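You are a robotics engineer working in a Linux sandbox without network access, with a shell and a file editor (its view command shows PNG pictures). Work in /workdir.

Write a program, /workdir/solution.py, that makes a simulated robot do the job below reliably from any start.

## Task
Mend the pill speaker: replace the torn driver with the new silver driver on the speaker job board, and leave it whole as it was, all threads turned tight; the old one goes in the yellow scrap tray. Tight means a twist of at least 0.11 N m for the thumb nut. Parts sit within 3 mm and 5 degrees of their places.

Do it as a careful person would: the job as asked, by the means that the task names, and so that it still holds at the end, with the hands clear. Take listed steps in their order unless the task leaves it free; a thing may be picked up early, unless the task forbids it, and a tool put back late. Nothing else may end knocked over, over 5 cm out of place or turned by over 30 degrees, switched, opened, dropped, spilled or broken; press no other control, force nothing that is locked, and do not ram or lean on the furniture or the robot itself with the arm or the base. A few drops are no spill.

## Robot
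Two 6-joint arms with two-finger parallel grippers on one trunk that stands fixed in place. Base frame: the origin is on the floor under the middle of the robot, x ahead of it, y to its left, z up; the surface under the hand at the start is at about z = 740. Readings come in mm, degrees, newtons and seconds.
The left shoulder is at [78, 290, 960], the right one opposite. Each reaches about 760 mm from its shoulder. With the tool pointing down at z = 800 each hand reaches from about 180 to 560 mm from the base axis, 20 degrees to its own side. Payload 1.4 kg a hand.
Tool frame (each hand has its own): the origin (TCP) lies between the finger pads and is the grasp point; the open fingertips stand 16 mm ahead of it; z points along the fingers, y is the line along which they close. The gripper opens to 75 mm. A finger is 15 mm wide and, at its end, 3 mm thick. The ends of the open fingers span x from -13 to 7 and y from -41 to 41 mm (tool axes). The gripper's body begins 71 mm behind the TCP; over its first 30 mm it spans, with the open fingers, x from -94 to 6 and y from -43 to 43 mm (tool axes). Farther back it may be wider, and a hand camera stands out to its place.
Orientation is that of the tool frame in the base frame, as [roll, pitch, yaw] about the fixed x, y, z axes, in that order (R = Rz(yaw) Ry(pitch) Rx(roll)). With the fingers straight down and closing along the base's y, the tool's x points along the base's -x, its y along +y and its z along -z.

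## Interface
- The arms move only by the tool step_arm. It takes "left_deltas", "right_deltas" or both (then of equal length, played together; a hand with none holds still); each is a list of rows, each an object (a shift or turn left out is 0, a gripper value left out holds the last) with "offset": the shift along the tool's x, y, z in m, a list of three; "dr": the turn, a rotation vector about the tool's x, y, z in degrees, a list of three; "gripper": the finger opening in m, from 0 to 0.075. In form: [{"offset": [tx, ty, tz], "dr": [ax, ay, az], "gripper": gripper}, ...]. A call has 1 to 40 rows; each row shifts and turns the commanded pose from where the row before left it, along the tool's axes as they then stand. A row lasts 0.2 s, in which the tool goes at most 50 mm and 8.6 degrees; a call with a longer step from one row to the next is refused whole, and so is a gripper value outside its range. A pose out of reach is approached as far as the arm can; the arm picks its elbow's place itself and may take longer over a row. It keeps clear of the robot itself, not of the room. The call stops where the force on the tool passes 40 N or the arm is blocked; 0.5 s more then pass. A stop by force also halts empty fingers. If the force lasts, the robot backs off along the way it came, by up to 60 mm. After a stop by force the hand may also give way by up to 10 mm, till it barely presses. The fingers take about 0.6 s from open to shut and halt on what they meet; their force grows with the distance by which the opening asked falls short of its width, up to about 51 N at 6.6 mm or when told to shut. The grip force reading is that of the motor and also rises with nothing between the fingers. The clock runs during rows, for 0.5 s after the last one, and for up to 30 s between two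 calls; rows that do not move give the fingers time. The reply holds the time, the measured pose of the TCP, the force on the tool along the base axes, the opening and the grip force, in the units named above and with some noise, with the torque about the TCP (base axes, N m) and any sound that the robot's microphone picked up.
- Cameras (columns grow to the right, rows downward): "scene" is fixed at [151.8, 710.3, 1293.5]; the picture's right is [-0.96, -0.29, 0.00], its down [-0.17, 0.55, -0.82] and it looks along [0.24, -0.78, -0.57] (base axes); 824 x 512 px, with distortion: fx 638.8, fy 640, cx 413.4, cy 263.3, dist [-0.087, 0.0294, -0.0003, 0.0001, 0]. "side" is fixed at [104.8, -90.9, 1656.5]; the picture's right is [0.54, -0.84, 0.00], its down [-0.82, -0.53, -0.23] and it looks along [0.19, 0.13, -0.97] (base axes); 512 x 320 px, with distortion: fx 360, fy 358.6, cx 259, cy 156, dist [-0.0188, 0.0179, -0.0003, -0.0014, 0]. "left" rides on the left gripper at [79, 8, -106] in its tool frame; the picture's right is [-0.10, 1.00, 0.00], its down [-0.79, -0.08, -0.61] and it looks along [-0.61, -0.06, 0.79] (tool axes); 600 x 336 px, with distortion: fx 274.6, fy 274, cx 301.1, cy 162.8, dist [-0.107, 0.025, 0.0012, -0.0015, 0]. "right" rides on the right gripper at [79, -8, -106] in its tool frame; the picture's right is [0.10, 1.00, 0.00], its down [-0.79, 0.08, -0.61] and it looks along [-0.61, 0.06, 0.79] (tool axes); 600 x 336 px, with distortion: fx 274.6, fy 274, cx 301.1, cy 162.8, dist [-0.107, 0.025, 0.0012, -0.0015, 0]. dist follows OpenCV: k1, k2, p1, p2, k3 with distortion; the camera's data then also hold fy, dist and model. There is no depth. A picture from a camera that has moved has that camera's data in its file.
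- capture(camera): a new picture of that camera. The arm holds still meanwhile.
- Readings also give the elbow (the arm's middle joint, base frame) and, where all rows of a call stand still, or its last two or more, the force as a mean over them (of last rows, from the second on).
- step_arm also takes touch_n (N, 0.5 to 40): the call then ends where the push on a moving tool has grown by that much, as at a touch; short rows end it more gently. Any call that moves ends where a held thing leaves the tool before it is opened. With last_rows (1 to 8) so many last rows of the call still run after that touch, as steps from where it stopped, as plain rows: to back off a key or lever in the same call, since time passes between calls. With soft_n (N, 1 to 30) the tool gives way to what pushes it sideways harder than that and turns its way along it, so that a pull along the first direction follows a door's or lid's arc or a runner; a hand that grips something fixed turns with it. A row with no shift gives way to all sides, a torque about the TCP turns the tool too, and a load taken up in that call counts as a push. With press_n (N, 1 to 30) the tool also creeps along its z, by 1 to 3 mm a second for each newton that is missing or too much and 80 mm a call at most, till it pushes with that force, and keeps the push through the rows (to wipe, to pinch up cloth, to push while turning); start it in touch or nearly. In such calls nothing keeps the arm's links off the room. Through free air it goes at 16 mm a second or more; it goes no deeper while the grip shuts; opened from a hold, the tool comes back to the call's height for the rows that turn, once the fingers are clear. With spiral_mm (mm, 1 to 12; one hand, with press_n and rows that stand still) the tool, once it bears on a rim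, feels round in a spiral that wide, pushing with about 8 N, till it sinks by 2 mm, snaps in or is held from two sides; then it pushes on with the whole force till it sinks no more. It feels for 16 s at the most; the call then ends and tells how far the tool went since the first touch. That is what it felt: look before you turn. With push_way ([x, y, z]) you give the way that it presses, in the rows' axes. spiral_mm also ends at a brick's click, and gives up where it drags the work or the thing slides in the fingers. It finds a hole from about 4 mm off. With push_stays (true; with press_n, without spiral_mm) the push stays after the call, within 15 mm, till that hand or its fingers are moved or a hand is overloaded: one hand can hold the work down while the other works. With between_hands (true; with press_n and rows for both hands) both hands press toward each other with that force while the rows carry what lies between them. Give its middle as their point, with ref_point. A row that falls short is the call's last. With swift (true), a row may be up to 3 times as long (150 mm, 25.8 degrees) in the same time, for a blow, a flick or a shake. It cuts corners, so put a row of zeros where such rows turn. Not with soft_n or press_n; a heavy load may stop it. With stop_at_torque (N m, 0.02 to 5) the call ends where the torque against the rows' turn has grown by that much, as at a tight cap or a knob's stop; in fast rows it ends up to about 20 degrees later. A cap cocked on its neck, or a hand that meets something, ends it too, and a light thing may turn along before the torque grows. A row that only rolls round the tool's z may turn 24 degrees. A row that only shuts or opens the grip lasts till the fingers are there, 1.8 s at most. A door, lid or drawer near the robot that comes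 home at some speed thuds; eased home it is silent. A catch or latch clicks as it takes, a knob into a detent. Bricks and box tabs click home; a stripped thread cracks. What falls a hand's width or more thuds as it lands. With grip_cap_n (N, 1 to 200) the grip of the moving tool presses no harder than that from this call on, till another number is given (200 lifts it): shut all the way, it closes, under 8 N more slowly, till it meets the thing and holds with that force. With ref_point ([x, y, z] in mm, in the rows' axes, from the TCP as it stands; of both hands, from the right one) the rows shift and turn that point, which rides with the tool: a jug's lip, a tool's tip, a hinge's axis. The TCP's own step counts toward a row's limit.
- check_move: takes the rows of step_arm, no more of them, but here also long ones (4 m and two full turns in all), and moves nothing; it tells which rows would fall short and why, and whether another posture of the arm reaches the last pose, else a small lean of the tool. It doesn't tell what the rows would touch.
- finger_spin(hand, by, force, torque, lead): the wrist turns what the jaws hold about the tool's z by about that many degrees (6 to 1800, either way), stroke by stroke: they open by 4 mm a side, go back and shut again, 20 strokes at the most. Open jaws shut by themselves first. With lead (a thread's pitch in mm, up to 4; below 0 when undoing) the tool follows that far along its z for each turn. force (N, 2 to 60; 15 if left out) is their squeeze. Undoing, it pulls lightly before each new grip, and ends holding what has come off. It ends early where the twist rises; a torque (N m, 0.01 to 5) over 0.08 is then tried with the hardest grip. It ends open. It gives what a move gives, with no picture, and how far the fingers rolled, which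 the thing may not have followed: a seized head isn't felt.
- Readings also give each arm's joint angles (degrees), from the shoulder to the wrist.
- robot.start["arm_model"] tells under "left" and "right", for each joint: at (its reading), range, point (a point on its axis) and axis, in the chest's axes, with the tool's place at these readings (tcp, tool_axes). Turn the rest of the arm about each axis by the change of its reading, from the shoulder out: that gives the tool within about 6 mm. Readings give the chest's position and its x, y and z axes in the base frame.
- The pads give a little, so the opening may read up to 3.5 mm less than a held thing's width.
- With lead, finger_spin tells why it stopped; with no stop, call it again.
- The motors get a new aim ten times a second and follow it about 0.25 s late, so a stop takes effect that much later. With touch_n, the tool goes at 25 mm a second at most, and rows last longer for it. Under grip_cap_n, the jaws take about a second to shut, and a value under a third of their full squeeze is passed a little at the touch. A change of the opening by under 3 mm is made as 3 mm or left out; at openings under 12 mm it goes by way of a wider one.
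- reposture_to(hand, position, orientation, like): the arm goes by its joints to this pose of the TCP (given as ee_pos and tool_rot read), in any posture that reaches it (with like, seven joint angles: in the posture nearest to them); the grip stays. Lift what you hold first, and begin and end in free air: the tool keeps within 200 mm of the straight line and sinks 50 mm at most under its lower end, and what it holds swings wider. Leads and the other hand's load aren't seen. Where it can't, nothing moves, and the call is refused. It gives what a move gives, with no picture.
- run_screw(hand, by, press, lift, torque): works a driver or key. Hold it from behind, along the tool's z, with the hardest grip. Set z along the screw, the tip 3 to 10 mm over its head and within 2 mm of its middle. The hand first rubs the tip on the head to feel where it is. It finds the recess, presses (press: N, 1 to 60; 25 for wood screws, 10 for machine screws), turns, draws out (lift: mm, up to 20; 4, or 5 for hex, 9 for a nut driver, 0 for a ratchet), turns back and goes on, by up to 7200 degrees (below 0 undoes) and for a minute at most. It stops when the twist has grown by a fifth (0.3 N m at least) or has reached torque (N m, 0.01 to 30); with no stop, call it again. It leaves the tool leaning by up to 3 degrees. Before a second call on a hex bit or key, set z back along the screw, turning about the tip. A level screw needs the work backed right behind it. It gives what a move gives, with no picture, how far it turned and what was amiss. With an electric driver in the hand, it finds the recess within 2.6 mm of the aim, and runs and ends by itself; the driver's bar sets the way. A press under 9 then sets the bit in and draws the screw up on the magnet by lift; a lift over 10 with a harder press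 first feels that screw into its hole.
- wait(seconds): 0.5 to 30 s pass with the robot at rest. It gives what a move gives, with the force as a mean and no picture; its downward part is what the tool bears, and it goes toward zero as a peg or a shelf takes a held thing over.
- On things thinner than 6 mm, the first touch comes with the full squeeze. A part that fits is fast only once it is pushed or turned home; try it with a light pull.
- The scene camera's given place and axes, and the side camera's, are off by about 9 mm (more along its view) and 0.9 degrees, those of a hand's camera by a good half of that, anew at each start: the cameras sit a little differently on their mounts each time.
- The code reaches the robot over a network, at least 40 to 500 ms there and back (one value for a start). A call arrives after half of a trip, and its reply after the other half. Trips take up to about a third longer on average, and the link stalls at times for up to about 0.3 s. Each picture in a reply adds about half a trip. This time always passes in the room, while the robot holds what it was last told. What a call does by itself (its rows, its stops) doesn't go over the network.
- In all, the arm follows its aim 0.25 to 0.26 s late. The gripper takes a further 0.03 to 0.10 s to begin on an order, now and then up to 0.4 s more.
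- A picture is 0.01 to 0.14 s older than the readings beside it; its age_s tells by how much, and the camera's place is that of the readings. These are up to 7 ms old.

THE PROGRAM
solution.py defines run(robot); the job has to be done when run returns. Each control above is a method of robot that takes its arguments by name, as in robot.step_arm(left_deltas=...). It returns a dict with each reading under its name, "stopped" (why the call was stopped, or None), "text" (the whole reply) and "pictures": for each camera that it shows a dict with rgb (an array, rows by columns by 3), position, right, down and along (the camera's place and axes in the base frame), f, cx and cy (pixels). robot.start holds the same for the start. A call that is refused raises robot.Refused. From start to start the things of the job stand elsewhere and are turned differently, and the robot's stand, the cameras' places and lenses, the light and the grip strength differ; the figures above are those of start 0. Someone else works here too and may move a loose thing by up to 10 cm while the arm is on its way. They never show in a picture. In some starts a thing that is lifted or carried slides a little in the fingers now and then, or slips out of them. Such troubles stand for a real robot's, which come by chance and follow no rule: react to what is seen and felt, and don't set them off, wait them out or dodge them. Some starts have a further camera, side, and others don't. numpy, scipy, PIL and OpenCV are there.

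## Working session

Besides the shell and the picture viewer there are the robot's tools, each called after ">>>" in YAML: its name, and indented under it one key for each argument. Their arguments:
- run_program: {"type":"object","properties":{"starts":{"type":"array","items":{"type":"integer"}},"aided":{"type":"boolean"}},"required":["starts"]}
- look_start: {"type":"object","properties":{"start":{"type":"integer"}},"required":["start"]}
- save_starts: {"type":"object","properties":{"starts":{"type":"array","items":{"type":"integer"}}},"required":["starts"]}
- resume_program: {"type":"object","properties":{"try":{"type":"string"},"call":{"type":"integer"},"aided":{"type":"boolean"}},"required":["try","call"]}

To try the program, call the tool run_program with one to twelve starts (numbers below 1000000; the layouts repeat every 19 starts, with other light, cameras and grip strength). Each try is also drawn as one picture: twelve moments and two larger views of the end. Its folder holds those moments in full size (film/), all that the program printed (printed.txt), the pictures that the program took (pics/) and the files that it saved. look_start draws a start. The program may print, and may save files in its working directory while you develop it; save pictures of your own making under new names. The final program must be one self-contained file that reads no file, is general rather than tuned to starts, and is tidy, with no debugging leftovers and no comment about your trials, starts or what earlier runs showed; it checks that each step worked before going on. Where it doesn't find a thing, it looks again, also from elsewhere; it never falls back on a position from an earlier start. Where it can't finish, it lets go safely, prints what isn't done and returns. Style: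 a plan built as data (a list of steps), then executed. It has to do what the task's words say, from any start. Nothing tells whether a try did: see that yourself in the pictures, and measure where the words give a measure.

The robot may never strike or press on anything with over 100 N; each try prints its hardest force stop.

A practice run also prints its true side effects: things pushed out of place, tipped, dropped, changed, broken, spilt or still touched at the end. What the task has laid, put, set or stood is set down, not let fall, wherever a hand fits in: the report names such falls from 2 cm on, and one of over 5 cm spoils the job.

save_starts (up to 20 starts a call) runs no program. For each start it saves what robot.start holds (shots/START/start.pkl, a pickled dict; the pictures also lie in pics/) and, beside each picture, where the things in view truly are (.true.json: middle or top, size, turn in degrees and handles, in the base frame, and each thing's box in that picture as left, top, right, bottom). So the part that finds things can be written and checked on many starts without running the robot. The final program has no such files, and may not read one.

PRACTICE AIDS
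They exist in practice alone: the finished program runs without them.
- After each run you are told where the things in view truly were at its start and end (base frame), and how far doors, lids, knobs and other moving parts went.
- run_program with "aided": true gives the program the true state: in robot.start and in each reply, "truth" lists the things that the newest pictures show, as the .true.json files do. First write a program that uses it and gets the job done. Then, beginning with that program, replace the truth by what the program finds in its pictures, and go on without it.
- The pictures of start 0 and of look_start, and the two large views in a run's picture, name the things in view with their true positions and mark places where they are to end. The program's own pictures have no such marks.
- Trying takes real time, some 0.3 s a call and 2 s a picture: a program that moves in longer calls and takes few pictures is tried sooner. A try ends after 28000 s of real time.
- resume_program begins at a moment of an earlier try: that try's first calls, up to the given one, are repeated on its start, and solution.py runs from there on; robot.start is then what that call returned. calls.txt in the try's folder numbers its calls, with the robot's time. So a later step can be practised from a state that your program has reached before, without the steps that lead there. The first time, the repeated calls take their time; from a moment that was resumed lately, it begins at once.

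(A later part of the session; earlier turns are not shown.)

```bash
cd /workdir && cat src/27_map.py src/40_parts.py src/50_bench.py
```

```text
# ---------------------------------------------------------------- a map of the bench

BOARD = 749.0
MAP, MAP_HALF, CELL = at(420, 70, BOARD), (240, 480), 3.0


def map_points():
    x, y = np.meshgrid(*(np.arange(-half, half + 1e-6, CELL) for half in MAP_HALF), indexing="ij")
    return placed(MAP, np.stack([x, y, 0 * x], -1))


def fused(views, height=0):
    """Per map cell, at a height over the board: brightness, warmth and greenness beyond the board's own."""
    flats = [view.from_above(raised(MAP, height), *MAP_HALF, CELL) for view in views]
    colours = np.ma.array([np.ma.array(flat @ np.array([DARK, BLUE, [-0.5, 1, -0.5]]).T, mask=np.dstack([~shown] * 3))
                           for flat, shown in flats])
    middle = (abs(map_points()[..., :2] - [390, 70]) < [85, 220]).all(-1)
    for side in {view.arm for view in views}:
        own = [view.arm == side for view in views]
        colours[own] -= np.ma.median(colours[own][:, middle].reshape(-1, 3), axis=0)
    return np.ma.median(colours, axis=0).filled(np.nan)


def blobs(mask, least, smooth=3):
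    """Rectangles round the patches of a map that cover so many square mm: pose, length, width; largest first."""
    labels, _ = ndi.label(ndi.binary_opening(mask, np.ones((smooth, smooth))))
    areas, found = np.bincount(labels.ravel())[1:] * CELL ** 2, []
    for index in np.argsort(-areas)[:(areas >= least).sum()]:
        cells = np.argwhere(labels == index + 1) * CELL - MAP_HALF
        (x, y), (length, width), yaw = cv2.minAreaRect(cells.astype(np.float32))
        if length < width:
            length, width, yaw = width, length, yaw + 90
        found.append((MAP @ at(x, y, 0, yaw % 180), length + CELL, width + CELL))
    return found


# ---------------------------------------------------------------- the parts
# A part's frame has its origin in the middle of its underside, and x along its length.

GRILLE_TOP = BOARD + 60
STUD_X, DRIVER_X, STUD_TOP = 92.8, 47.8, 54.7
DARK, PALE = np.ones(3) / 3, -np.ones(3) / 3
BRASS, BLUE, GREEN = np.array([-0.6, -0.2, 0.8]), np.array([1, 0, -1.0]), np.array([1, -1, 0.0])

HOLES, STUDS = (DRIVER_X, -DRIVER_X), (STUD_X, -STUD_X)

NUT_EDGES = [Edge(np.vstack([disc(10.2, 0), disc(10.2, 10)]), BRASS)]
DRIVER_EDGES = [Edge(np.vstack([disc(19, 23), disc(18.3, 24.3), disc(16.7, 25)]), DARK), Edge(slab(46, 46, 4.5, 23))] + [
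    Edge(disc(1.7, 23, x, y), DARK) for x in (-18, 18) for y in (-18, 18)]
GASKET_EDGES = [Edge(np.vstack([slab(212, 50, 25, 0), slab(212, 50, 25, 5)]), BLUE)] + [
    Edge(disc(19.8, z, x), -BLUE, side) for x in HOLES for z, side in ((0, -1), (5, 1))]
PLATE_EDGES = [Edge(slab(212, 50, 25, 4)), Edge(slab(212, 50, 25, 0), None, 1), Edge(slab(30, 12, 0.5, 13))] + [
    Edge(disc(19.8, z, x), None, side) for x in HOLES for z, side in ((0, -1), (4, 0))] + [Edge(disc(3, 4, x)) for x in STUDS]
UNDER_PLATE_EDGES = [Edge(slab(212, 50, 25, 35.7), BLUE, 1)] + [Edge(disc(19.8, 35.7, x), -BLUE, -1) for x in HOLES]
TRAY_EDGES = [Edge(np.vstack([slab(100, 85, 8, 0), slab(100, 85, 8, 20)]), BRASS)]
CIRCUIT_EDGES = [Edge(slab(34, 38.5, 0.5, 27.3), GREEN)]


def shifted(edges, pose):
    return [Edge(placed(pose, edge.solid), edge.colour, edge.side) for edge in edges]


def stud_edges(low, colour):
    return [Edge(np.vstack([disc(2.5, low, x), disc(2.5, STUD_TOP - 1.2, x), disc(1.4, STUD_TOP, x)]), colour)
            for x in STUDS]


class Part:
    """A thing of the job: its shape, how it is gripped, and where it is now."""

    def __init__(self, name, size, edges=None, across=0, tips=0, headings=(), back=0, force=30, weight=0.0,
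                 seat=None, entry=0):
        self.name, self.size, self.edges, self.weight = name, size, edges, weight
        self.across, self.force = across, force     # the width that the fingers grip, and how hard
        self.tips, self.headings, self.back = tips, headings, back      # where the fingertips go, and which ways round
        self.seat, self.entry = seat, entry         # its place in the housing, and the height at which it is free of it
        self.seated, self.seen = seat is not None, name == "speaker"     # seen: from close by
        self.pose = self.held = self.spot = None    # when loose; in the tool frame when held; the spot kept for it
        self.long, self.round = size[0] > 2 * size[1], size[0] < 30
        self.swing = 0 if self.round else 45 if size[0] == size[1] else 90     # a wider turn shows nothing new
        self.opening, self.hover = min(75, across + 22), max(40, size[2] - tips + 18)

    def grasp(self, heading, lean=0):
        return at(yaw=heading) @ hand_at(-self.back, 0, self.tips + 4 + lean / 12, 0, lean) @ at(z=-12)

    def hull(self):
        length, width, height = self.size
        radius = width / 2 if self.long or self.round else 4
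        return np.vstack([slab(length, width, radius, 0), slab(length, width, radius, height)])

    def spine(self):
        """Points and a radius, whose circles cover the ground that the part takes."""
        length, width, _ = self.size
        along = np.linspace(-1, 1, 7) * (length - width) / 2 if self.long else [0]
        return np.outer(along, [1, 0, 0]), width / 2 if self.long or self.round else 0.65 * width


class Nut(Part):
    """A thumb nut, and what is learned while it is turned."""

    def __init__(self, name, x):
        super().__init__(name, (20.4, 20.4, 10), NUT_EDGES, 20, 0, (0, 90, 180, 270), seat=at(x, 0, 45), entry=10)
        self.rise = 0.0     # how far up its stud it is
        self.begin(at())

    def begin(self, pose):
        """Keep where the nut is to stay, and start anew on how far a stroke drags it and how a back swing lands."""
        self.home, self.walk, self.landing = pose[:2, 3], np.zeros(2), np.array([0, 0, 2.0])


def make_parts():
    along, across, square = (0, 180), (90, 270), (0, 90, 180, 270)
    driver = dict(size=(46, 46, 25), edges=DRIVER_EDGES, across=46, tips=16, headings=square, weight=0.5, entry=15)
    parts = [
        Part("speaker", (230, 58, 60), None, 58, 3, along, force=60, weight=6),
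        Part("grille", (230, 58, 38), None, 58, 12, along, back=20, force=60, weight=1, seat=at(z=22), entry=24),
        Nut("first nut", STUD_X),
        Nut("second nut", -STUD_X),
        Part("plate", (212, 50, 13), PLATE_EDGES, 30, 5, across, weight=0.5, seat=at(z=40.7), entry=14),
        Part("gasket", (212, 50, 5), GASKET_EDGES, 50, -0.5, along, seat=at(z=35.7), entry=19),
        Part("good driver", seat=at(-DRIVER_X, 0, 13.6), **driver),
        Part("torn driver", seat=at(DRIVER_X, 0, 13.6), **driver),
        Part("new driver", **driver),
        Part("tray", (100, 85, 20), TRAY_EDGES)]
    return {part.name: part for part in parts}


# ---------------------------------------------------------------- the bench, and moving over it

SHELF_X = 182                       # the robot's own base plate stands out over the bench this far
BODY = [(at(), (SHELF_X + 10, 600), 868), (at(78, 290), (60, 60), 1100), (at(78, -290), (60, 60), 1100)]
HOME = (270, 320, 960)
EASY = 20                           # so many mm or joint degrees to spare are enough


def placed_all(poses, points):
    return points @ np.swapaxes(poses[..., :3, :3], -1, -2) + poses[..., None, :3, 3]


def hand_points(opening):
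    """The corners of the fingers, the gripper's body, its camera and the wrist, in the tool frame."""
    finger = np.array([[6, 3, 16], [-6, 3, 16], [5, 8, -12], [-25, 7, -6], [-49, 12, -32], [5, 22, -47]])
    side = np.vstack([finger + [0, opening / 2, 0], [[-94, 43, -71], [6, 55, -71], [100, 22, -95], [-44, 40, -190]]])
    return np.vstack([side, side * [1, -1, 1], [[0, 0, 16], [-49, 0, -32]]])


def beside(points, block):
    """How far points are from a block (pose, half length and width, top), seen from above."""
    pose, half, _ = block
    return norm((abs((points[..., :2] - pose[:2, 3]) @ pose[:2, :2]) - half).clip(0), axis=-1)


class Bench:
    """The two arms, and what is known of the things before them."""

    def __init__(self, robot):
        self.robot = robot
        self.left, self.right = self.arms = Arm(robot, "left"), Arm(robot, "right")
        self.left.other, self.right.other = self.right, self.left
        self.parts, self.clutter = make_parts(), []
        self.speaker, self.grille, self.tray = (self.parts[name] for name in ("speaker", "grille", "tray"))
        self.board = self.worker = self.holder = self.place = self.origin = None
        self.sightings, self.stands, self.barred = [], [], []

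    def where(self, part):
        if part.held is not None:
            return next(arm for arm in self.arms if arm.part is part).pose @ part.held
        return self.where(self.speaker) @ part.seat if part.seated else part.pose

    def loose(self):
        return [part for part in self.parts.values() if not part.seated and part.held is None and part.pose is not None]

    def housed(self, part):
        """Whether a part is in or on the housing."""
        spot = placed(inv(self.speaker.pose), self.where(part)[:3, 3])
        return part is not self.speaker and abs(spot[0]) < 115 and abs(spot[1]) < 29

    def blocks(self, *skip, kept=False):
        """What stands on and round the board; with kept, also the spots kept for parts."""
        things = [(part, part.pose) for part in self.loose()]
        if kept:
            things += [(part, part.spot) for part in self.parts.values() if part.spot is not None]
        return BODY + self.clutter + [
            (pose, np.array(part.size[:2]) / 2, pose[2, 3] + part.size[2]) for part, pose in things if part not in skip]

    @staticmethod
    def room(points, blocks):
        """The least clearance of each set of points; being above a block counts threefold."""
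        return np.min([np.maximum(beside(points, block), 3 * (points[..., 2] - block[2])).min(-1)
                       for block in blocks], 0)

    def reach(self, arm, tools, blocks, opening=75, hover=0):
        """What a hand has to spare at each tool pose: in its joints, round it, and for its camera's sight."""
        other = (at(HOME[0], -arm.sign * HOME[1]), (110, 80), 2000)
        ease = np.minimum(EASY, 2 * (placed_all(tools, arm.given_mount[None, :3, 3])[:, 0, 0] - SHELF_X + 12))
        ease = np.minimum(ease, arm.sign * placed_all(tools, WRIST[None])[:, 0, 1] + HOME[1] - 165)
        ease[abs(wrapped(heading_of(tools) - arm.bearing(tools[:, :3, 3]))) > 125] = -90
        for pose in (pose for side, pose in self.barred if side == arm.side):
            ease[norm(tools[:, :2, 3] - pose[:2, 3], axis=1) + abs(wrapped(heading_of(tools) - heading_of(pose))) < 45] = -90
        for measure in (lambda poses: self.room(placed_all(poses, hand_points(opening)), blocks + [other]),
                        lambda poses: arm.solve(poses)[1], lambda poses: arm.solve(raised(poses, hover))[1] + 6):
            good = ease >= 0
            if good.any():
                ease[good] = np.minimum(ease[good], measure(tools[good]))
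        return np.where(ease > 0, ease, -90)

    def travel(self, arm, goal, grip=None):
        """Take a hand to a pose, with the other one out of the way."""
        if arm.other.part is None:
            self.park(arm.other)
        self.cross(arm, goal, grip)

    def cross(self, arm, goal, grip=None):
        """Go to a pose over all that is in the way; what is carried stays as low as it can."""
        if arm.unsure:
            arm.reset()
        part, body = arm.part, hand_points(75)
        speed, margin = (45, 30) if part is None else (20, 12)
        if part is not None:
            length, width, _ = part.size
            under = [[x, y, 0] for x in np.linspace(-length / 2, length / 2, 7) for y in (-width / 2, width / 2)]
            body = np.vstack([body, placed(part.held, under)])
        poses = np.array([arm.pose] + arm.line(arm.pose, goal, speed))
        points = placed_all(poses, body)
        floor = np.full(points.shape[:2], BOARD + (-4 if part is self.speaker else 18))
        for block in self.blocks():
            floor = np.where(beside(points, block) < 20, np.maximum(floor, block[2]), floor)
        lifts = ndi.maximum_filter1d((floor + margin - points[..., 2]).max(1).clip(0), 3)
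        try:
            arm.move(*raised(poses, lifts), goal, speed=speed * 1.2, grip=grip)
        except Blocked:
            self.barred.append((arm.side, goal))
            raise

    def park(self, arm):
        if not arm.parked:
            self.cross(arm, hand_at(HOME[0], arm.sign * HOME[1], HOME[2]))
            arm.parked = True

    def together(self, rows):
        """Play rows, given by arm, on both arms at once."""
        length = max(len(part) for part in rows.values()) + 2
        reply = self.left.call(self.robot.step_arm, **{arm.side + "_deltas": part + [STILL] * (length - len(part))
                                                       for arm, part in rows.items()})
        if reply["stopped"]:
            raise Trouble(f"the arms {reply['stopped'].split(';')[0]}")
```

```bash
cd /workdir && cat src/52_eyes.py
```

```text
# ---------------------------------------------------------------- looking

OVERVIEWS = ((265, 300, 0, -5), (370, 300, 0, 0), (360, 130, 0, 5), (265, 110, 0, -5), (290, 30, -50, 15))
LEVEL = (3, 3, 1.2, 0.4, 0.4, 1.5)      # how far a thing that stands on the board may be off, along and about its axes
# swing off the arm's bearing, lean, distance, and the place along the grille
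VIEWPOINTS = ((0, 10, 190, 0), (-50, 0, 170, 25), (-80, 15, 190, -25), (-30, 26, 170, 0), (25, -5, 170, -25),
              (80, 0, 175, 20), (55, 22, 200, 0), (-100, -5, 180, 0), (100, -5, 180, 0))


def viewpoint(target, heading, lean, distance):
    """The tool pose whose camera sees the target above the fingers, from that distance."""
    pose = hand_at(heading=heading, lean=lean)
    return at(*(np.asarray(target) - pose[:3, :3] @ ([79, 0, -106] + distance * np.array([-0.37, 0, 0.93])))) @ pose


def dark_patches(colours):
    grey = np.nan_to_num(colours[..., 0], nan=-1)
    return (ndi.grey_closing(grey, 45) - grey > 0.3) & (abs(colours[..., 1]) < 0.2) & (abs(colours[..., 2]) < 0.06)


class Eyes(Bench):
    """Calibration, and finding things in the pictures of the hands' cameras."""

    def learn_camera(self, arm):
        """Find where the camera sits on its hand, from the fingers' outlines against the room."""
        for attempt in range(3):
            shots = []
            for width in (35, 75):
                views = []
                for k in (0, 1) if width == 35 else (1, 0):
                    arm.move(hand_at(360, arm.sign * (220 + 40 * k), 1080 + 20 * k,
                                     arm.sign * (5 + 10 * k - 20 * attempt), 62 + 6 * k + 8 * attempt),
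                             speed=45, grip=width, rest=3)
                    views.append(arm.look())
                views[0].log = np.maximum(views[0].log, views[1].log)
                shots.append((views[0], arm.width))
            mount, agree = fit_mount(shots, arm.mount)
            if agree > 0.75:
                arm.mount = mount
                return
        raise Trouble(f"the {arm.side} camera doesn't show its fingers clearly")

    def calibrate(self):
        """Fit the joints' errors and the speaker's places to all sightings of the grille; returns the worst miss."""
        groups = [(arm, [np.array(column) for column in zip(*[s[1:] for s in self.sightings if s[0] == arm.side])])
                  for arm in self.arms]
        groups = [(arm, columns, arm.strain(columns[0])) for arm, columns in groups if columns]
        count = 18 * len(groups)

        def misses(values):
            x, y, yaw = values[count:].reshape(-1, 3).T
            result, priors, tops = [], [values[:count]], at(x, y, GRILLE_TOP, yaw)
            for (arm, columns, strain), errors in zip(groups, values[:count].reshape(-1, 3, 6)):
                joints, trail, stand, seen, weight = columns
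                arm.set_errors(errors)
                tools = arm.base @ arm.chain.forward(arm.links(joints, strain) - trail)[0]
                result.append((weight @ gap(seen, inv(tools @ arm.mount) @ tops[stand])[..., None]).ravel())
                priors.append((tools - arm.chain.forward(joints)[0])[:, :3, 3].mean(0) / 7)
            return np.concatenate(result + priors)

        start = np.concatenate([arm.errors.ravel() for arm, _, _ in groups] + self.stands)
        values = least_squares(misses, start, loss="soft_l1", f_scale=3, x_scale="jac", max_nfev=20).x
        self.stands = list(values[count:].reshape(-1, 3))
        x, y, yaw = self.stands[-1]
        self.speaker.pose = at(x, y, BOARD, yaw)
        return abs(misses(values)[:6 * len(self.sightings)]).max()

    def sight(self, arm, stand):
        """Look at the grille, and take what is seen into the calibration; stand numbers the speaker's place."""
        view = arm.look()
        found = sight_grille(view, levelled(self.speaker.pose, GRILLE_TOP))
        if found is None:
            return False
        top, weight = found
        if stand == len(self.stands):
            self.stands.append(np.r_[top[:2, 3], yaw_of(top)])
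        self.sightings.append((arm.side, view.joints, view.trail, stand, inv(view.pose) @ top, weight))
        if self.calibrate() > 15:
            raise Trouble("the speaker has been moved")
        return True

    def vantage(self, arm, target, heading, lean=0, distance=190):
        """Go where the camera sees a point, leaning more if need be; returns whether the arm could."""
        poses = np.array([viewpoint(target, heading, lean + more, distance) for more in (0, 12, 24, 36)])
        poses = raised(poses, (GRILLE_TOP + 45 - poses[:, 2, 3]).clip(0))
        good = self.reach(arm, poses, self.blocks()) > 6
        if good.any():
            self.travel(arm, poses[good.argmax()], grip=75)
        return good.any()

    def learn_arms(self, *rounds):
        """Look at the grille from several sides while it stands still; each round is an arm and its viewpoints."""
        kept, errors, stand = list(self.sightings), [arm.errors for arm in self.arms], len(self.stands)
        try:
            for arm, viewpoints in rounds:
                seen = 0
                for swing, lean, distance, along in viewpoints:
                    top = self.speaker.pose @ at(z=GRILLE_TOP - BOARD)
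                    target = placed(top, [along, 0, 0])
                    heading = arm.bearing(target) + arm.sign * swing
                    if abs(wrapped(heading - yaw_of(top), 180)) < 45:
                        target = placed(at(*top[:3, 3], heading), [-35, 0, 0])
                    seen += self.vantage(arm, target, heading, lean, distance) and self.sight(arm, stand)
                if seen < (1 if arm.learned else 3):
                    raise Trouble(f"the {arm.side} camera doesn't find the grille")
        except Trouble:
            self.sightings, self.stands = kept, self.stands[:stand]
            for arm, old in zip(self.arms, errors):
                arm.set_errors(old)
            raise
        for arm, _ in rounds:
            arm.learned = True

    def overview(self, arm, height=0):
        views = []
        for x, y, heading, lean in OVERVIEWS:
            self.travel(arm, hand_at(x, arm.sign * y, 955 + height, arm.sign * heading, lean), grip=75)
            views.append(arm.look())
        return views

    def nearest(self, pose, arms):
        return sorted(arms, key=lambda arm: norm(pose[:2, 3] - arm.chain.points[0, :2]))

    def find_speaker(self):
        """Find the long dark thing with the grille's holes, and calibrate the arm that is nearer to it."""
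        for scout in self.arms:
            for pose, length, _ in blobs(dark_patches(fused(self.overview(scout), 35)), 8000, 9)[:2]:
                arm, self.speaker.pose = self.nearest(pose, self.arms)[0], pose
                for swing in (0, 40, -40) if length > 150 else ():
                    if self.vantage(arm, raised(pose, 60)[:3, 3], arm.bearing(pose[:3, 3]) + swing, 10, 220):
                        found = self.match(arm.look(), self.speaker, pose)
                        if found is not None:
                            self.speaker.pose = found
                            return self.learn_arms((arm, VIEWPOINTS))
        raise Trouble("the speaker isn't to be found")

    def survey(self):
        """Find the board, the tray, the new driver and whatever else stands on the board."""
        views = [view for arm in self.arms if arm.learned for view in self.overview(arm)]
        new = self.parts["new driver"]
        for part in self.loose():
            if part.seen:
                for view in views:
                    view.hide(placed(part.pose, part.hull()), 3)
        colours = fused(views)
        bright, warm, green = np.moveaxis(colours, -1, 0)
        found = blobs((abs(warm) < 0.2) & (abs(green) < 0.06) & (bright < 0.6), 50000, 5)
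        if not found or not (600 < found[0][1] < 700 and 230 < found[0][2] < 360):
            raise Trouble("the job board isn't to be found")
        pose, length, width = found[0]
        self.board = pose @ at(yaw=-90), np.array([width, length]) / 2
        inner = self.inside(map_points()) > 9
        self.clutter = [(self.board[0] @ at(x, y), half, BOARD + 35) for x, y, half in (
            (width / 2 + 118, 0, (100, 600)), (0, length / 2 + 118, (400, 100)), (0, -length / 2 - 118, (400, 100)))]
        yellow = ndi.binary_dilation(warm > 0.85, iterations=3)
        for pose, length, width in blobs(((abs(warm) > 0.25) | (abs(green) > 0.08)) & inner & ~yellow, 1500, 5):
            self.clutter.append((pose, (length / 2, width / 2), BOARD + 18))
        self.locate(views, self.tray, blobs((warm > 0.85) & inner, 3000))
        if not new.seen:
            maps = [fused([view for view in views if view.arm == arm.side], 22) for arm in self.arms if arm.learned]
            self.locate(views, new, [blob for colours in maps for blob in blobs(dark_patches(colours) & inner, 350)[:6]
                                     if blob[1] < 80])

    def inside(self, points):
        """How far points are inside the board's rim."""
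        pose, half = self.board
        return (half - abs((points[..., :2] - pose[:2, 3]) @ pose[:2, :2])).min(-1)

    @staticmethod
    def locate(views, part, patches):
        """Find a part's shape at one of some patches of the map, in the pictures that show most of it."""
        best = 0.12, None
        for guess, _, _ in patches:
            guess = levelled(guess, BOARD)
            corners = placed(guess, part.hull())
            for view in sorted(views, key=lambda view: norm(view.pose[:3, 3] - guess[:3, 3])
                               / (view.shows(view.pixels(corners)).mean() + 0.01) ** 3)[:2]:
                pose, score = seek_shape(view, guess, part.edges, 25, part.swing)
                pose, agree = fit_shape(view, pose, part.edges, (3, 3, 1.5, 0.4, 0.4, 3), 5)
                best = max(best, (score * agree, pose), key=lambda found: found[0])
        if best[1] is None:
            raise Trouble(f"the {part.name} isn't to be found")
        part.pose = levelled(best[1], BOARD)

    def edges(self, part):
        """What shows of a part; of the open speaker, with the parts that are in it now."""
        if part is not self.speaker:
            return part.edges
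        inside = {name: shifted(part.edges, part.seat) for name, part in self.parts.items() if part.seated and part.edges}
        if "plate" in inside:
            return inside["plate"] + UNDER_PLATE_EDGES + ([] if len(inside) > 4 else stud_edges(45, None))
        if "gasket" in inside:
            return inside["gasket"] + stud_edges(41, PALE)
        return sum(inside.values(), CIRCUIT_EDGES + stud_edges(37, PALE))

    def shows_holes(self, part):
        return part is self.grille or part is self.speaker and self.grille.seated

    def match(self, view, part, guess, spread=LEVEL, span=12, drops=(0,)):
        """The part's pose in a picture, close to a guess or so many mm under it, or None."""
        if self.shows_holes(part):
            top = at(z=part.size[2])
            found = sight_grille(view, guess @ top)
            return None if found is None else found[0] @ inv(top)
        edges = self.edges(part)
        pose, _ = max((seek_shape(view, raised(guess, -drop), edges, span, min(5, part.swing)) for drop in drops),
                      key=lambda found: found[1])
        pose, agree = fit_shape(view, pose, edges, spread, 5 if len(drops) > 1 else 3)
        return pose if agree > 0.4 else None

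    def see(self, view, part):
        """Take a part's place from a picture, which must show it about where it was."""
        pose = self.match(view, part, levelled(part.pose, BOARD) if part in (self.speaker, self.tray) else part.pose)
        if pose is None or norm(gap(part.pose, pose)[:2]) > 20:
            raise Trouble(f"the {part.name} isn't where it was")
        part.pose, part.seen = pose, part is not self.tray

    def spot_in(self, view, part, last):
        """The part's pose in a picture, anywhere round a place and also on top of other things, or None."""
        for other in self.parts.values():
            alike = np.allclose(other.size[:2], part.size[:2]) or part.round and other is self.tray
            if alike and other is not part and not (other.seated and other.long):
                view.hide(placed(self.where(other), other.hull()), 5)
        if self.shows_holes(part):
            return self.match(view, part, levelled(last, BOARD))
        edges, best = self.edges(part), (0.45 if part.round else 0.22, None)
        for height in (0,) if part is self.speaker else (0, 14, 28, 42):
            pose, score = seek_shape(view, levelled(last, BOARD + height), edges, 130, part.swing)
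            pose, agree = fit_shape(view, pose, edges, (3, 3, 6, 5, 5, 3) if height else LEVEL, 8 if height else 5)
            if score * agree * (0.85 if height else 1) > best[0]:
                best = score * agree * (0.85 if height else 1), pose
        return best[1]

    def search(self, part):
        """Look for a part from several sides till two finds agree; the place where it was last counts as one."""
        finds = [part.pose]
        for arm in self.nearest(part.pose, [arm for arm in self.arms if arm.learned]):
            for swing, ahead in ((0, 0), (50, -30), (-50, -30), (0, 70), (90, -70), (-90, -70), (0, -70)):
                heading = arm.bearing(part.pose[:3, 3]) + swing
                target = placed(at(*part.pose[:2, 3], BOARD + part.size[2], heading), [ahead - 25, 0, 0])
                pose = self.spot_in(arm.look(), part, part.pose) if self.vantage(arm, target, heading, 0, 230) else None
                if pose is not None:
                    if any(norm(gap(find, pose)[:3]) < 8 for find in finds):
                        part.pose, part.seen = pose, True
                        return True
                    finds.append(pose)
        return False

    def see_held(self, arm, fresh=False):
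        """Measure how the hand holds its part; returns the picture, with that part masked out, and if it showed."""
        view, part = arm.look(), arm.part
        pose, tilts = view.tool @ part.held, np.where(abs(part.held[1, :2]) > 0.7, 0.6 if fresh else 3, 1)
        if part.round:
            spread, span = ((3, 3, 0.3, 0.3, 0.3, 0), 8) if fresh else ((0.4, 0.4, 3, 0.3, 0.3, 0), 0)
        else:
            spread, span = (3, 3, 2, *tilts, 1.5), 8 if fresh else 3
        found = None
        if part is not self.speaker:
            found = self.match(view, part, pose, spread, span, (0,) if fresh else (0, -3, 3, 6, 9))
        if found is not None:
            part.held = inv(view.tool) @ found
        view.hide(placed(view.tool @ part.held, part.hull()), 4)
        return view, found is not None

    def sits(self, part):
        """Whether a loose part, as it was last seen, lies in its seat."""
        miss = inv(self.speaker.pose @ part.seat) @ part.pose
        return (abs(miss[:3, 3]) < 3.5).all() and tilt_of(miss) < 3.5 and abs(wrapped(yaw_of(miss), 2 * part.swing)) < 5

    def tell_drivers_apart(self):
        """The torn driver has a brown flange, the good one a silver one."""
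        arm, drivers = self.worker, [self.parts["good driver"], self.parts["torn driver"]]
        flange = np.array([[x * a, y * b, 23] for x, y in ((20, 13), (13, 20)) for a in (1, -1) for b in (1, -1)])
        middle = placed(self.speaker.pose, [0, 0, 35])
        for heading in wrapped(yaw_of(self.speaker.pose) + 90, 180) + np.array([0, 30, -30, 60, -60]):
            if self.vantage(arm, middle, heading, 0, 170):
                view = arm.look()
                self.see(view, self.speaker)
                spots = view.pixels(np.array([placed(self.where(part), flange) for part in drivers]))
                warmth = np.median(view.sample(view.log, spots) @ BLUE, axis=1)
                if view.shows(spots).all() and abs(warmth[0] - warmth[1]) > 0.1:
                    if warmth[0] > warmth[1]:
                        drivers[0].seat, drivers[1].seat = drivers[1].seat, drivers[0].seat
                    self.parts["new driver"].seat = drivers[1].seat
                    return
        raise Trouble("the torn driver can't be told from the good one")
```

```bash
cd /workdir && cat src/55_plan.py
```

```text
# ---------------------------------------------------------------- choosing places, arms and grasps

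Way = namedtuple("Way", "ease arm grasp pose")
HOLD, PULL = hand_at(-35, 0, 17, 0, 36), hand_at(35, 0, 51, 180, 45)    # the two hands at the grille, on the speaker


def effort(start, poses):
    """What a carry from a pose to each of some poses costs, in units of ease."""
    return norm(poses[:, :2, 3] - start[:2, 3], axis=1) / 80 + abs(wrapped(yaw_of(poses) - yaw_of(start))) / 60


class Planner(Eyes):
    """Where the speaker is worked on, where its parts wait, and which hand takes them how."""

    def __init__(self, robot):
        super().__init__(robot)
        self.pending = [self.parts[name] for name in ("grille", "gasket", "plate", "torn driver", "new driver",
                                                      "first nut", "second nut")]     # these may yet need a spot

    def spots(self, part, blocks):
        """The free poses for a part on the board, and the room round each."""
        (pose, half), step = self.board, 15 if part.long else 20
        grid = np.meshgrid(*(np.arange(-size, size, step) for size in half), np.arange(0, 360, 15 if part.long else 30))
        poses, (spine, radius) = pose @ at(grid[0].ravel(), grid[1].ravel(), 0, grid[2].ravel()), part.spine()
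        points = placed_all(poses, spine)
        room = np.minimum(self.room(points, blocks) - radius, self.inside(points).min(-1) - radius + 12)
        return poses[room > 4], room[room > 4]

    def ways(self, part, poses, host=None):
        """For each arm and grasp that can hold a part at one of the poses, in a host or on the board: the best."""
        blocks, housed, found = self.blocks(part, host), host is self.speaker, {}
        for arm in [self.worker] if housed else self.arms:
            for heading in part.headings:
                for lean in (0,) if housed else (0, 15, 28):
                    grasp = part.grasp(heading, lean)
                    ease = self.reach(arm, poses @ grasp, blocks, part.opening, part.hover) - lean / 4
                    if housed and "driver" in part.name:
                        ease[abs(wrapped(heading_of(poses @ grasp) - yaw_of(host.pose), 180)) > 45] = -90
                    if ease.max() > -10:
                        found[arm.side, heading, lean] = Way(ease.max(), arm, grasp, poses[ease.argmax()])
        return found

    def takers(self, part):
        """The ways of taking a part from where it is."""
        if part is self.grille and part.seated:
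            _, holder, frame = self.pull()
            return {"pull": Way(EASY, holder.other, inv(self.where(part)) @ frame @ PULL, None)}
        return self.ways(part, self.where(part)[None], self.speaker if self.housed(part) else None)

    def givers(self, part):
        """The ways of bringing a part to where it belongs in the end."""
        if part.name == "torn driver":
            return self.ways(part, self.tray.pose @ at(z=4, yaw=np.arange(0, 360, 30)), self.tray)
        seat = self.parts["torn driver"].seat if part.seat is None else part.seat
        turns = [0] if part.long else np.arange(0, 360, 90)
        return self.ways(part, self.speaker.pose @ seat @ at(yaw=turns), self.speaker)

    def resting_place(self, part, takers, givers):
        """The best spot that one of the takers reaches and one of the givers too, as a way; None if there is none."""
        blocks = self.blocks(part, kept=True)
        spots, room = self.spots(part, blocks)
        if not (len(spots) and takers and givers):
            return None
        tables = {}
        for key, way in {**takers, **givers}.items():
            tables[key] = self.reach(way.arm, spots @ way.grasp, blocks, part.opening, part.hover)
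        there, onward = (np.array([np.minimum(way.ease, tables[key]) for key, way in ways.items()])
                         for ways in (takers, givers))
        ease = np.minimum(room, np.minimum(there.max(0), onward.max(0)))
        costs = effort(self.where(part), spots) + (0 if part.spot is None else effort(part.spot, spots).clip(0, 1.5))
        best = (ease + (room.clip(0, 45) + there.max(0) + onward.max(0)) / 8 - costs).argmax()
        way = list(takers.values())[there[:, best].argmax()]
        return way._replace(ease=ease[best], pose=spots[best]) if ease[best] > -10 else None

    @staticmethod
    def direct(takers, givers):
        """The best way that both takes a part and brings it to its place, or None."""
        shared = [way._replace(ease=min(way.ease, takers[key].ease)) for key, way in givers.items() if key in takers]
        return max(shared, key=lambda way: way.ease, default=None)

    def allot(self, order):
        """Keep a spot for each part that will need one, in that order; returns the ease of the tightest."""
        routes = [(part, self.takers(part), self.givers(part)) for part in order]
        for _ in range(2):
            eases = [EASY]
            for part, takers, givers in routes:
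                way = self.direct(takers, givers) if "driver" in part.name else None
                if way is None or way.ease < 6:
                    way = self.resting_place(part, takers, givers)
                    part.spot = None if way is None else way.pose
                    eases.append(-90 if way is None else way.ease if part.long else way.ease + 10)
                else:
                    part.spot = None
            if min(eases) >= EASY - 2 or min(eases) < -10:
                break
        return min(eases)

    def keep_spots(self, spots=None):
        for part in self.pending:
            part.spot = spots and spots[part.name]

    def kept_spots(self):
        return {part.name: part.spot for part in self.pending}

    def reallot(self):
        """See that the kept spots still do, else allot them anew in other orders; returns the ease of the tightest."""
        long, small = ([part for part in self.pending if part.long == kind] for kind in (True, False))
        results = [(self.allot(self.pending), self.kept_spots())]
        for order in permutations(long):
            if results[-1][0] > 6:
                break
            self.keep_spots()
            results.append((self.allot([*order, *small]), self.kept_spots()))
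        ease, spots = max(results, key=lambda result: result[0])
        self.keep_spots(spots)
        return ease

    def pulls(self, places):
        """For either arm as the holder: the ease of drawing the grille off at each place, and the frames for it."""
        blocks = self.blocks(self.speaker)
        for holder in self.arms:
            frames = places @ at(yaw=180 * (places[:, 1, 0] * holder.sign > 0))
            yield np.minimum(self.reach(holder, frames @ HOLD, blocks, hover=62),
                             self.reach(holder.other, frames @ PULL, blocks, hover=50)), holder, frames

    def pull(self):
        options = [(ease[0], holder, frames[0]) for ease, holder, frames in self.pulls(self.speaker.pose[None])]
        return max(options, key=lambda option: (option[0] > 0) * (30 * (option[1] is self.holder) + option[0]))

    def carries(self, places):
        """For each place, the best way of carrying the speaker there, and its ease."""
        speaker, blocks = self.speaker, self.blocks(self.speaker)
        ways = [way for way in self.takers(speaker).values() if way.arm.learned]
        table = np.array([np.minimum(way.ease, self.reach(way.arm, places @ way.grasp, blocks, hover=speaker.hover))
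                          for way in ways] + [np.full(len(places), -90)])
        return [(ways + [None])[index] for index in table.argmax(0)], table.max(0)

    def choose_place(self):
        """Choose the place for the speaker, the arm that works in it, and the spots for its parts."""
        start, blocks = self.speaker.pose, self.blocks(self.speaker)
        places, room = self.spots(self.speaker, blocks)
        near = abs(wrapped(yaw_of(places) - yaw_of(start))) < 70
        places, room = np.vstack([start[None], places[near]]), np.r_[EASY, room[near]]
        costs = effort(start, places) + 3 * (np.arange(len(places)) > 0)
        room[1:] = np.minimum(room[1:], self.carries(places[1:])[1] + 12)
        studs = placed_all(places, np.array([[x, 0, 63] for x in STUDS])).reshape(-1, 3)
        pulls = [(ease, holder) for ease, holder, _ in self.pulls(places)] if self.grille in self.pending else [(EASY, None)]
        options = []
        for worker in self.arms:
            sweeps = self.reach(worker, hand_at(*studs.T, worker.bearing(studs)), blocks, 36, 47).reshape(-1, 2).min(1)
            for ease, holder in pulls:
                ease = np.minimum(np.minimum(room, sweeps), ease)
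                options += [(ease[k] - costs[k], ease[k], k, worker, holder) for k in np.nonzero(ease > 3)[0]]
        tried = []
        for bound, ease, k, self.worker, self.holder in sorted(options, key=lambda option: -option[0]):
            if len(tried) == 14 or tried and bound < max(item[0] for item in tried) + 1:
                break
            if not any(effort(place, places[k:k + 1])[0] < 0.6 and roles == (self.worker, self.holder)
                       for _, place, roles, _ in tried):
                self.speaker.pose = places[k]
                self.keep_spots()
                ease = min(ease, self.allot(self.pending))
                tried.append((ease - costs[k], places[k], (self.worker, self.holder), self.kept_spots()))
        self.speaker.pose = start
        if not tried:
            raise Trouble("there is no room to work on the speaker")
        _, place, (self.worker, self.holder), spots = max(tried, key=lambda item: item[0])
        self.keep_spots(spots)
        return place
```

```bash
cd /workdir && cat src/60_skills.py
```

```text
# ---------------------------------------------------------------- handling

SWEEP = np.cumsum([0, 8, 16] + [22] * 8 + [16, 10, 5, 2.0])
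SWEEP = SWEEP / SWEEP[-1]
HALF_STROKE, PITCH, THREAD = 108, 0.8, 5.0
TIGHT = 0.2     # N m


class Hands(Planner):
    """Taking, setting down and fitting parts."""

    def pick(self, part, way):
        """Look at a part, grip it and lift it free."""
        arm, housed = way.arm, self.housed(part)
        for _ in range(3):
            before = self.where(part)
            self.travel(arm, raised(before @ way.grasp, part.hover), grip=part.opening)
            self.see(arm.look(), self.speaker if part.seated else part)
            if norm(gap(before, self.where(part))[:2]) < 6:
                break
        pose = self.where(part)
        goal, on_board = pose @ way.grasp, part.tips <= 0 and not housed
        arm.approach(raised(goal, max(18, part.hover - 14 if part.size[2] > 30 else 0)), 1.5)
        arm.onward(arm.pose[2, 3] - goal[2, 3] + 6 * on_board, 5)
        if arm.pose[2, 3] - goal[2, 3] > 5:
            raise Trouble(f"the fingers meet something beside the {part.name}")
        self.close_on(arm, part)
        part.held = inv(arm.pose) @ pose
        part.held[1, 3] -= placed(part.held, [0, 0, part.tips + 8])[1]
        if part.round and on_board and tilt_of(-goal) < 5:
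            part.held[2, 3] = 16
        arm.part, part.seated = part, False
        self.see_held(arm, fresh=True)
        arm.load[2] = part.weight
        arm.move(raised(arm.pose, part.entry + 12 if housed else 8 if part is self.speaker else 16), speed=4, free=False)

    @staticmethod
    def close_on(arm, part):
        arm.grip(0, part.force)
        if not -3.5 < arm.width - part.across < 2:
            raise Trouble(f"the fingers missed the {part.name}")

    def let_go(self, arm, part):
        """Open, rise, and take a picture of the part."""
        arm.load[:] = 0
        arm.part = part.held = None
        arm.send([{"gripper": min(75, part.across + 10) / 1000}], rest=0)
        tool = arm.pose
        arm.move(raised(tool, part.size[2] - part.tips + 12), speed=8, rest=0)
        if tilt_of(-tool) < 30:
            arm.move(raised(tool, part.hover + 3), grip=part.opening)
        else:
            top = placed(self.where(part), [0, 0, part.size[2]])
            any(self.vantage(arm, top, arm.bearing(top) + swing) for swing in (0, 40, -40))
        return arm.look()

    def settle(self, part):
        """The part needs no spot kept for it any more."""
        part.spot, self.pending = None, [other for other in self.pending if other is not part]

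    def put(self, arm, spot, host=None):
        """Set the held part down at a pose, on the board or in a host."""
        part = arm.part
        self.travel(arm, raised(spot @ inv(part.held), 10 if part is self.speaker else 22))
        view, shown = self.see_held(arm)
        if host is not None:
            before = host.pose
            self.see(view, host)
            spot = levelled(host.pose @ inv(before) @ spot, spot[2, 3])
        goal = spot @ inv(part.held)
        arm.move(raised(goal, 8), speed=6)
        arm.load[2] = -1.5
        arm.move(raised(goal, -2), speed=3, free=False)
        if arm.pose[2, 3] - goal[2, 3] > (8 if shown else 18):
            self.clutter.append((spot, np.array(part.size[:2]) / 2, self.where(part)[2, 3]))
            raise Trouble(f"something lies under the {part.name}")
        part.pose = levelled(self.where(part), spot[2, 3])
        self.settle(part)
        self.see(self.let_go(arm, part), part)

    def set_aside(self, arm):
        """Set the held part down where it can be taken up again."""
        part = arm.part
        taker = {"held": Way(EASY, arm, inv(part.held), None)}
        way = self.resting_place(part, taker, part is not self.speaker and self.givers(part) or taker)
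        if way is None:
            raise Trouble(f"there is no room for the {part.name}")
        self.put(arm, way.pose)

    def fetch(self, part):
        """Take a part so that it can go where it belongs, changing hand or grasp on the board if need be."""
        for _ in range(3):
            takers, givers = self.takers(part), self.givers(part)
            way = self.direct(takers, givers)
            relay = self.resting_place(part, takers, givers) if way is None or way.ease < 6 else None
            if way is not None and (relay is None or relay.ease < way.ease + 4):
                self.pick(part, way)
                return way
            if relay is None:
                break
            self.pick(part, relay)
            self.set_aside(relay.arm)
        raise Trouble(f"no hand can bring the {part.name} to its place")

    def carry_speaker(self, place):
        (way,), ease = self.carries(place[None])
        if ease[0] < -10:
            raise Trouble("no hand can move the speaker")
        self.pick(self.speaker, way)
        self.put(way.arm, place)

    def insert(self, arm, seat, entry):
        """Lower the held part onto a pose in the housing; it is free of the housing entry mm higher."""
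        part, clear = arm.part, max(entry + 8, STUD_TOP + 12 - seat[2, 3])

        def goal():
            return self.speaker.pose @ seat @ inv(part.held)

        def height():
            return arm.pose[2, 3] - goal()[2, 3]

        for _ in range(4):
            hover = raised(goal(), clear)
            if abs(wrapped(heading_of(hover) - yaw_of(self.speaker.pose), 180)) < 45 and not part.round:
                aside = max((hover @ at(-10, side * 62, -10) for side in (1, -1)), key=lambda pose: arm.solve(pose)[1])
            else:
                aside = hover @ at(-16 - part.size[1] / 2, 0, -10)
            self.travel(arm, aside)
            view, shown = self.see_held(arm)
            if not shown:
                raise Trouble(f"the {part.name} has moved in the fingers")
            self.see(view, self.speaker)
            arm.move(raised(goal(), clear + 5), speed=15)
            arm.approach(raised(goal(), entry + 4), 0.5)
            self.see_held(arm)
            arm.onward(height() + 3)
            for radius in (0, 1.2, 2.2, 3.2):
                if height() < entry / 2:
                    return
                middle = raised(goal(), height())
                arm.load[2] = part.weight - 3
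                arm.move(*[at(radius * np.cos(angle), radius * np.sin(angle)) @ middle
                           for angle in np.linspace(0, 2 * np.pi, 13 if radius else 1)], speed=3, free=False)
            if height() < entry / 2:
                return
            arm.load[2] = part.weight
            arm.move(raised(arm.pose, 15), speed=5, free=False)
        raise Trouble(f"the {part.name} doesn't go into its place")

    def fit(self, part):
        """Fetch a part, put it into its seat and see that it sits there."""
        way = self.fetch(part)
        arm, seat = way.arm, part.seat @ at(yaw=90 * round(yaw_of(inv(self.speaker.pose @ part.seat) @ way.pose) / 90))
        self.insert(arm, seat, part.entry)
        arm.load[2] = part.weight - 5
        arm.move(self.speaker.pose @ seat @ inv(part.held), speed=3, free=False)
        part.pose = self.where(part)
        if part is self.grille:
            arm.part, part.held, part.seated = None, None, True
            self.press(arm)
            self.let_go(arm, part)
            return
        found = self.match(self.let_go(arm, part), part, self.speaker.pose @ seat, (3, 3, 2, 2, 2, 3))
        if found is not None:
            part.pose = found
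        if found is None or not self.sits(part):
            raise Trouble(f"the {part.name} doesn't sit right")

    # -- the grille

    @staticmethod
    def press(arm):
        joints = arm.joints
        for force in (12, 22, 31, 15, 2):
            arm.send(arm.pushing(joints, -force))

    def pull_grille(self):
        """One hand keeps the housing down while the other draws the grille off; returns that arm."""
        grille, (_, holder, _) = self.grille, self.pull()
        puller, top = holder.other, placed(self.speaker.pose, [0, 0, 60])
        any(self.vantage(self.worker, top, self.worker.bearing(top) + swing, 0, 160) for swing in (0, 40, -40))
        self.see(self.worker.look(), self.speaker)
        frame = levelled(self.pull()[2], BOARD)
        self.park(puller)
        for arm, pose in ((holder, frame @ HOLD), (puller, frame @ PULL)):
            self.cross(arm, raised(pose, 62 if arm is holder else 45), grip=75)
            arm.approach(raised(pose, 56 if arm is holder else 30), 2)
            arm.move(pose, speed=10, free=False)
            if norm(gap(pose, arm.pose)[:3]) > 7:
                raise Trouble("the fingers meet something beside the speaker")
        for arm in (holder, puller):
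            self.close_on(arm, grille)
        held_at, pulled_at, before = holder.joints, puller.joints, puller.pose
        for force in range(8, 34, 3):
            self.together({holder: holder.pushing(held_at, -min(force + 8, 33)), puller: puller.pushing(pulled_at, force)})
            if puller.pose[2, 3] > before[2, 3] + 7:
                break
        came = puller.pose[2, 3] > before[2, 3] + 7
        self.together({holder: holder.pushing(held_at, 0), puller: puller.pushing(puller.joints, 3 * came)})
        if not came:
            raise Trouble("the grille doesn't come off")
        holder.grip(75)
        holder.move(frame @ at(-45, 0, 30) @ HOLD, frame @ at(-90, 0, 110) @ HOLD, speed=15, free=False)
        self.park(holder)
        puller.load[2] = grille.weight
        lifted = raised(frame @ PULL, 50)
        puller.move(lifted, speed=8, free=False)
        if puller.pose[2, 3] < lifted[2, 3] - 13:
            puller.move(before, speed=6, free=False)
            raise Trouble("the housing comes up with the grille")
        grille.held, grille.seated, puller.part = inv(before) @ self.where(grille), False, grille
        return puller

    def press_home(self):
        """See how high the ends of the grille stand, and press on it till it is down."""
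        arm, speaker = self.worker, self.speaker
        for _ in range(5):
            top = placed(speaker.pose, [0, 0, 60])
            any(self.vantage(arm, top, arm.bearing(top) + swing, 0, 160) for swing in (0, 40, -40))
            self.see(arm.look(), speaker)
            ends = placed(speaker.pose, [[100, 0, 0], [-100, 0, 0]])[:, 2] - BOARD
            if ends.max() < 2:
                return
            spot = placed(speaker.pose, [np.clip(15 * (ends[0] - ends[1]), -60, 60), 0, 76])
            goal = hand_at(*spot, arm.bearing(spot))
            self.travel(arm, raised(goal, 25), grip=0)
            arm.move(raised(goal, -3), speed=5, free=False)
            self.press(arm)
            arm.move(raised(goal, 30), speed=8)
        raise Trouble("the grille doesn't go home")

    # -- nuts

    def nut_centre(self, nut):
        return placed(self.where(nut), [0, 0, 18 + np.clip(nut.rise, 0, THREAD)])

    def stroke(self, arm, nut, swing, grip, step=None, **options):
        """Set the grip, then turn the hand about a nut till it is so far off the arm's bearing, swiftly or by steps."""
        centre = self.nut_centre(nut)
        facing = arm.bearing(centre)
        first = wrapped(heading_of(arm.pose) - facing)
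        shares = np.linspace(0, 1, int(abs(swing - first) / step) + 2) if step else SWEEP
        if grip < nut.across:
            nut.rise += PITCH * (swing - first) / 360
            end = np.r_[nut.home - nut.walk, self.nut_centre(nut)[2]]
        else:
            end = centre + nut.landing
        poses = hand_at(*(centre + np.outer(shares, end - centre)).T, facing + first + (swing - first) * shares)
        if arm.solve(poses)[1].min() < -12:
            self.place = None
            raise Trouble(f"the {nut.name} is out of reach")
        rows = [{"gripper": grip / 1000}] + arm.rows(arm.lead(poses)[1:], swift=not step)
        return arm.send(rows, rest=0, **(options if step else {"swift": True}))

    def see_nut(self, arm, nut):
        """See a nut on its stud; the speaker is taken to have moved with it."""
        guess = raised(self.where(nut), np.clip(nut.rise, 0, THREAD))
        pose = self.match(arm.look(), nut, guess, (3, 3, 0.01, 0, 0, 0))
        if pose is None:
            raise Trouble(f"the {nut.name} isn't on its stud")
        self.speaker.pose = at(*(pose - guess)[:2, 3]) @ self.speaker.pose

    def over_nut(self, arm, nut, swing):
        """Put the open fingers round a nut on its stud."""
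        facing = arm.bearing(self.nut_centre(nut))
        self.travel(arm, hand_at(*self.nut_centre(nut) + [0, 0, 45], facing), grip=36)
        self.see(arm.look(), self.speaker)
        arm.move(hand_at(*self.nut_centre(nut) + [0, 0, 27], facing + swing))
        self.see_nut(arm, nut)
        goal = hand_at(*self.nut_centre(nut), facing + swing)
        nut.begin(goal)
        arm.move(raised(goal, 12), goal, speed=8)

    def swing_back(self, arm, nut, swing):
        """Open, turn back and see the nut again; learn from it how to land on the nut and leave it in its place."""
        self.stroke(arm, nut, swing, 36)
        self.see_nut(arm, nut)
        centre = self.nut_centre(nut)
        nut.landing = np.clip(nut.landing - 0.6 * (arm.pose[:3, 3] - centre), -6, 6)
        nut.walk = np.clip(nut.walk + 0.4 * (centre[:2] - nut.home), -7, 7)

    def comes_off(self, arm, nut):
        """Lift the gripped nut, and see whether the plate stays behind."""
        here, speaker = arm.pose, self.speaker
        held = inv(here) @ at(*here[:2, 3], self.nut_centre(nut)[2] - 18)
        self.see(arm.look(), speaker)
        for lift in (26, 34):
            arm.move(raised(here, lift), speed=5, free=False)
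            view = arm.look()
            view.hide(placed(view.tool @ held, nut.hull()), 4)
            pose = self.match(view, speaker, speaker.pose)
            if arm.pose[2, 3] > here[2, 3] + 16:
                if pose is None or norm(gap(speaker.pose, pose)[:3]) > 5 or arm.width < nut.across - 2.5:
                    break
                nut.held, nut.seated, arm.part = held, False, nut
                self.see_held(arm, fresh=True)
                return True
        arm.move(here, speed=4, free=False)
        return False

    def unscrew(self, nut):
        """Turn a nut off its stud; returns the arm that holds it."""
        arm = self.worker
        self.over_nut(arm, nut, -HALF_STROKE)
        for _ in range(18):
            self.stroke(arm, nut, HALF_STROKE, 17)
            if nut.rise > THREAD and self.comes_off(arm, nut):
                return arm
            self.swing_back(arm, nut, -HALF_STROKE)
        raise Trouble(f"the {nut.name} doesn't come off")

    def start_nut(self, nut):
        """Fetch a nut, set it on its stud and turn it onto the thread under a light push."""
        arm = self.fetch(nut).arm
        heading = arm.bearing((self.speaker.pose @ nut.seat)[:3, 3]) + HALF_STROKE - 8
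        self.insert(arm, nut.seat @ at(z=THREAD, yaw=heading - heading_of(self.speaker.pose @ inv(nut.held))), THREAD)
        arm.load[2], arm.part = -2, None
        nut.held, nut.seated, nut.rise = None, True, THREAD
        nut.begin(self.where(nut))
        self.stroke(arm, nut, -HALF_STROKE, 17, 7)
        arm.load[2] = 0

    def screw(self, nut):
        """Turn a nut down its stud till it is tight."""
        arm, idle = self.worker, [0.1]
        if nut.seated:
            self.over_nut(arm, nut, HALF_STROKE)
        else:
            self.start_nut(nut)
            self.swing_back(arm, nut, HALF_STROKE)
        for _ in range(20):
            if nut.rise > 0.95:
                self.stroke(arm, nut, -HALF_STROKE, 17)
                idle.append(arm.twist)
            else:
                arm.grip(0, 40)
                if self.stroke(arm, nut, 32 - HALF_STROKE, 0, 5, stop_at_torque=0.1) and self.tighten(arm, np.median(idle)):
                    self.let_go(arm, nut)
                    return self.see_nut(arm, nut)
            self.swing_back(arm, nut, HALF_STROKE)
        raise Trouble(f"the {nut.name} doesn't get tight")

    @staticmethod
    def tighten(arm, idle):
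        """Turn on in small steps till the twist is there."""
        for _ in range(8):
            start = arm.pose
            arm.send(arm.rows(arm.lead([start @ at(yaw=turn) for turn in (0, 2, 4)])[1:]))
            if arm.twist - idle > TIGHT:
                return True
        return False
```

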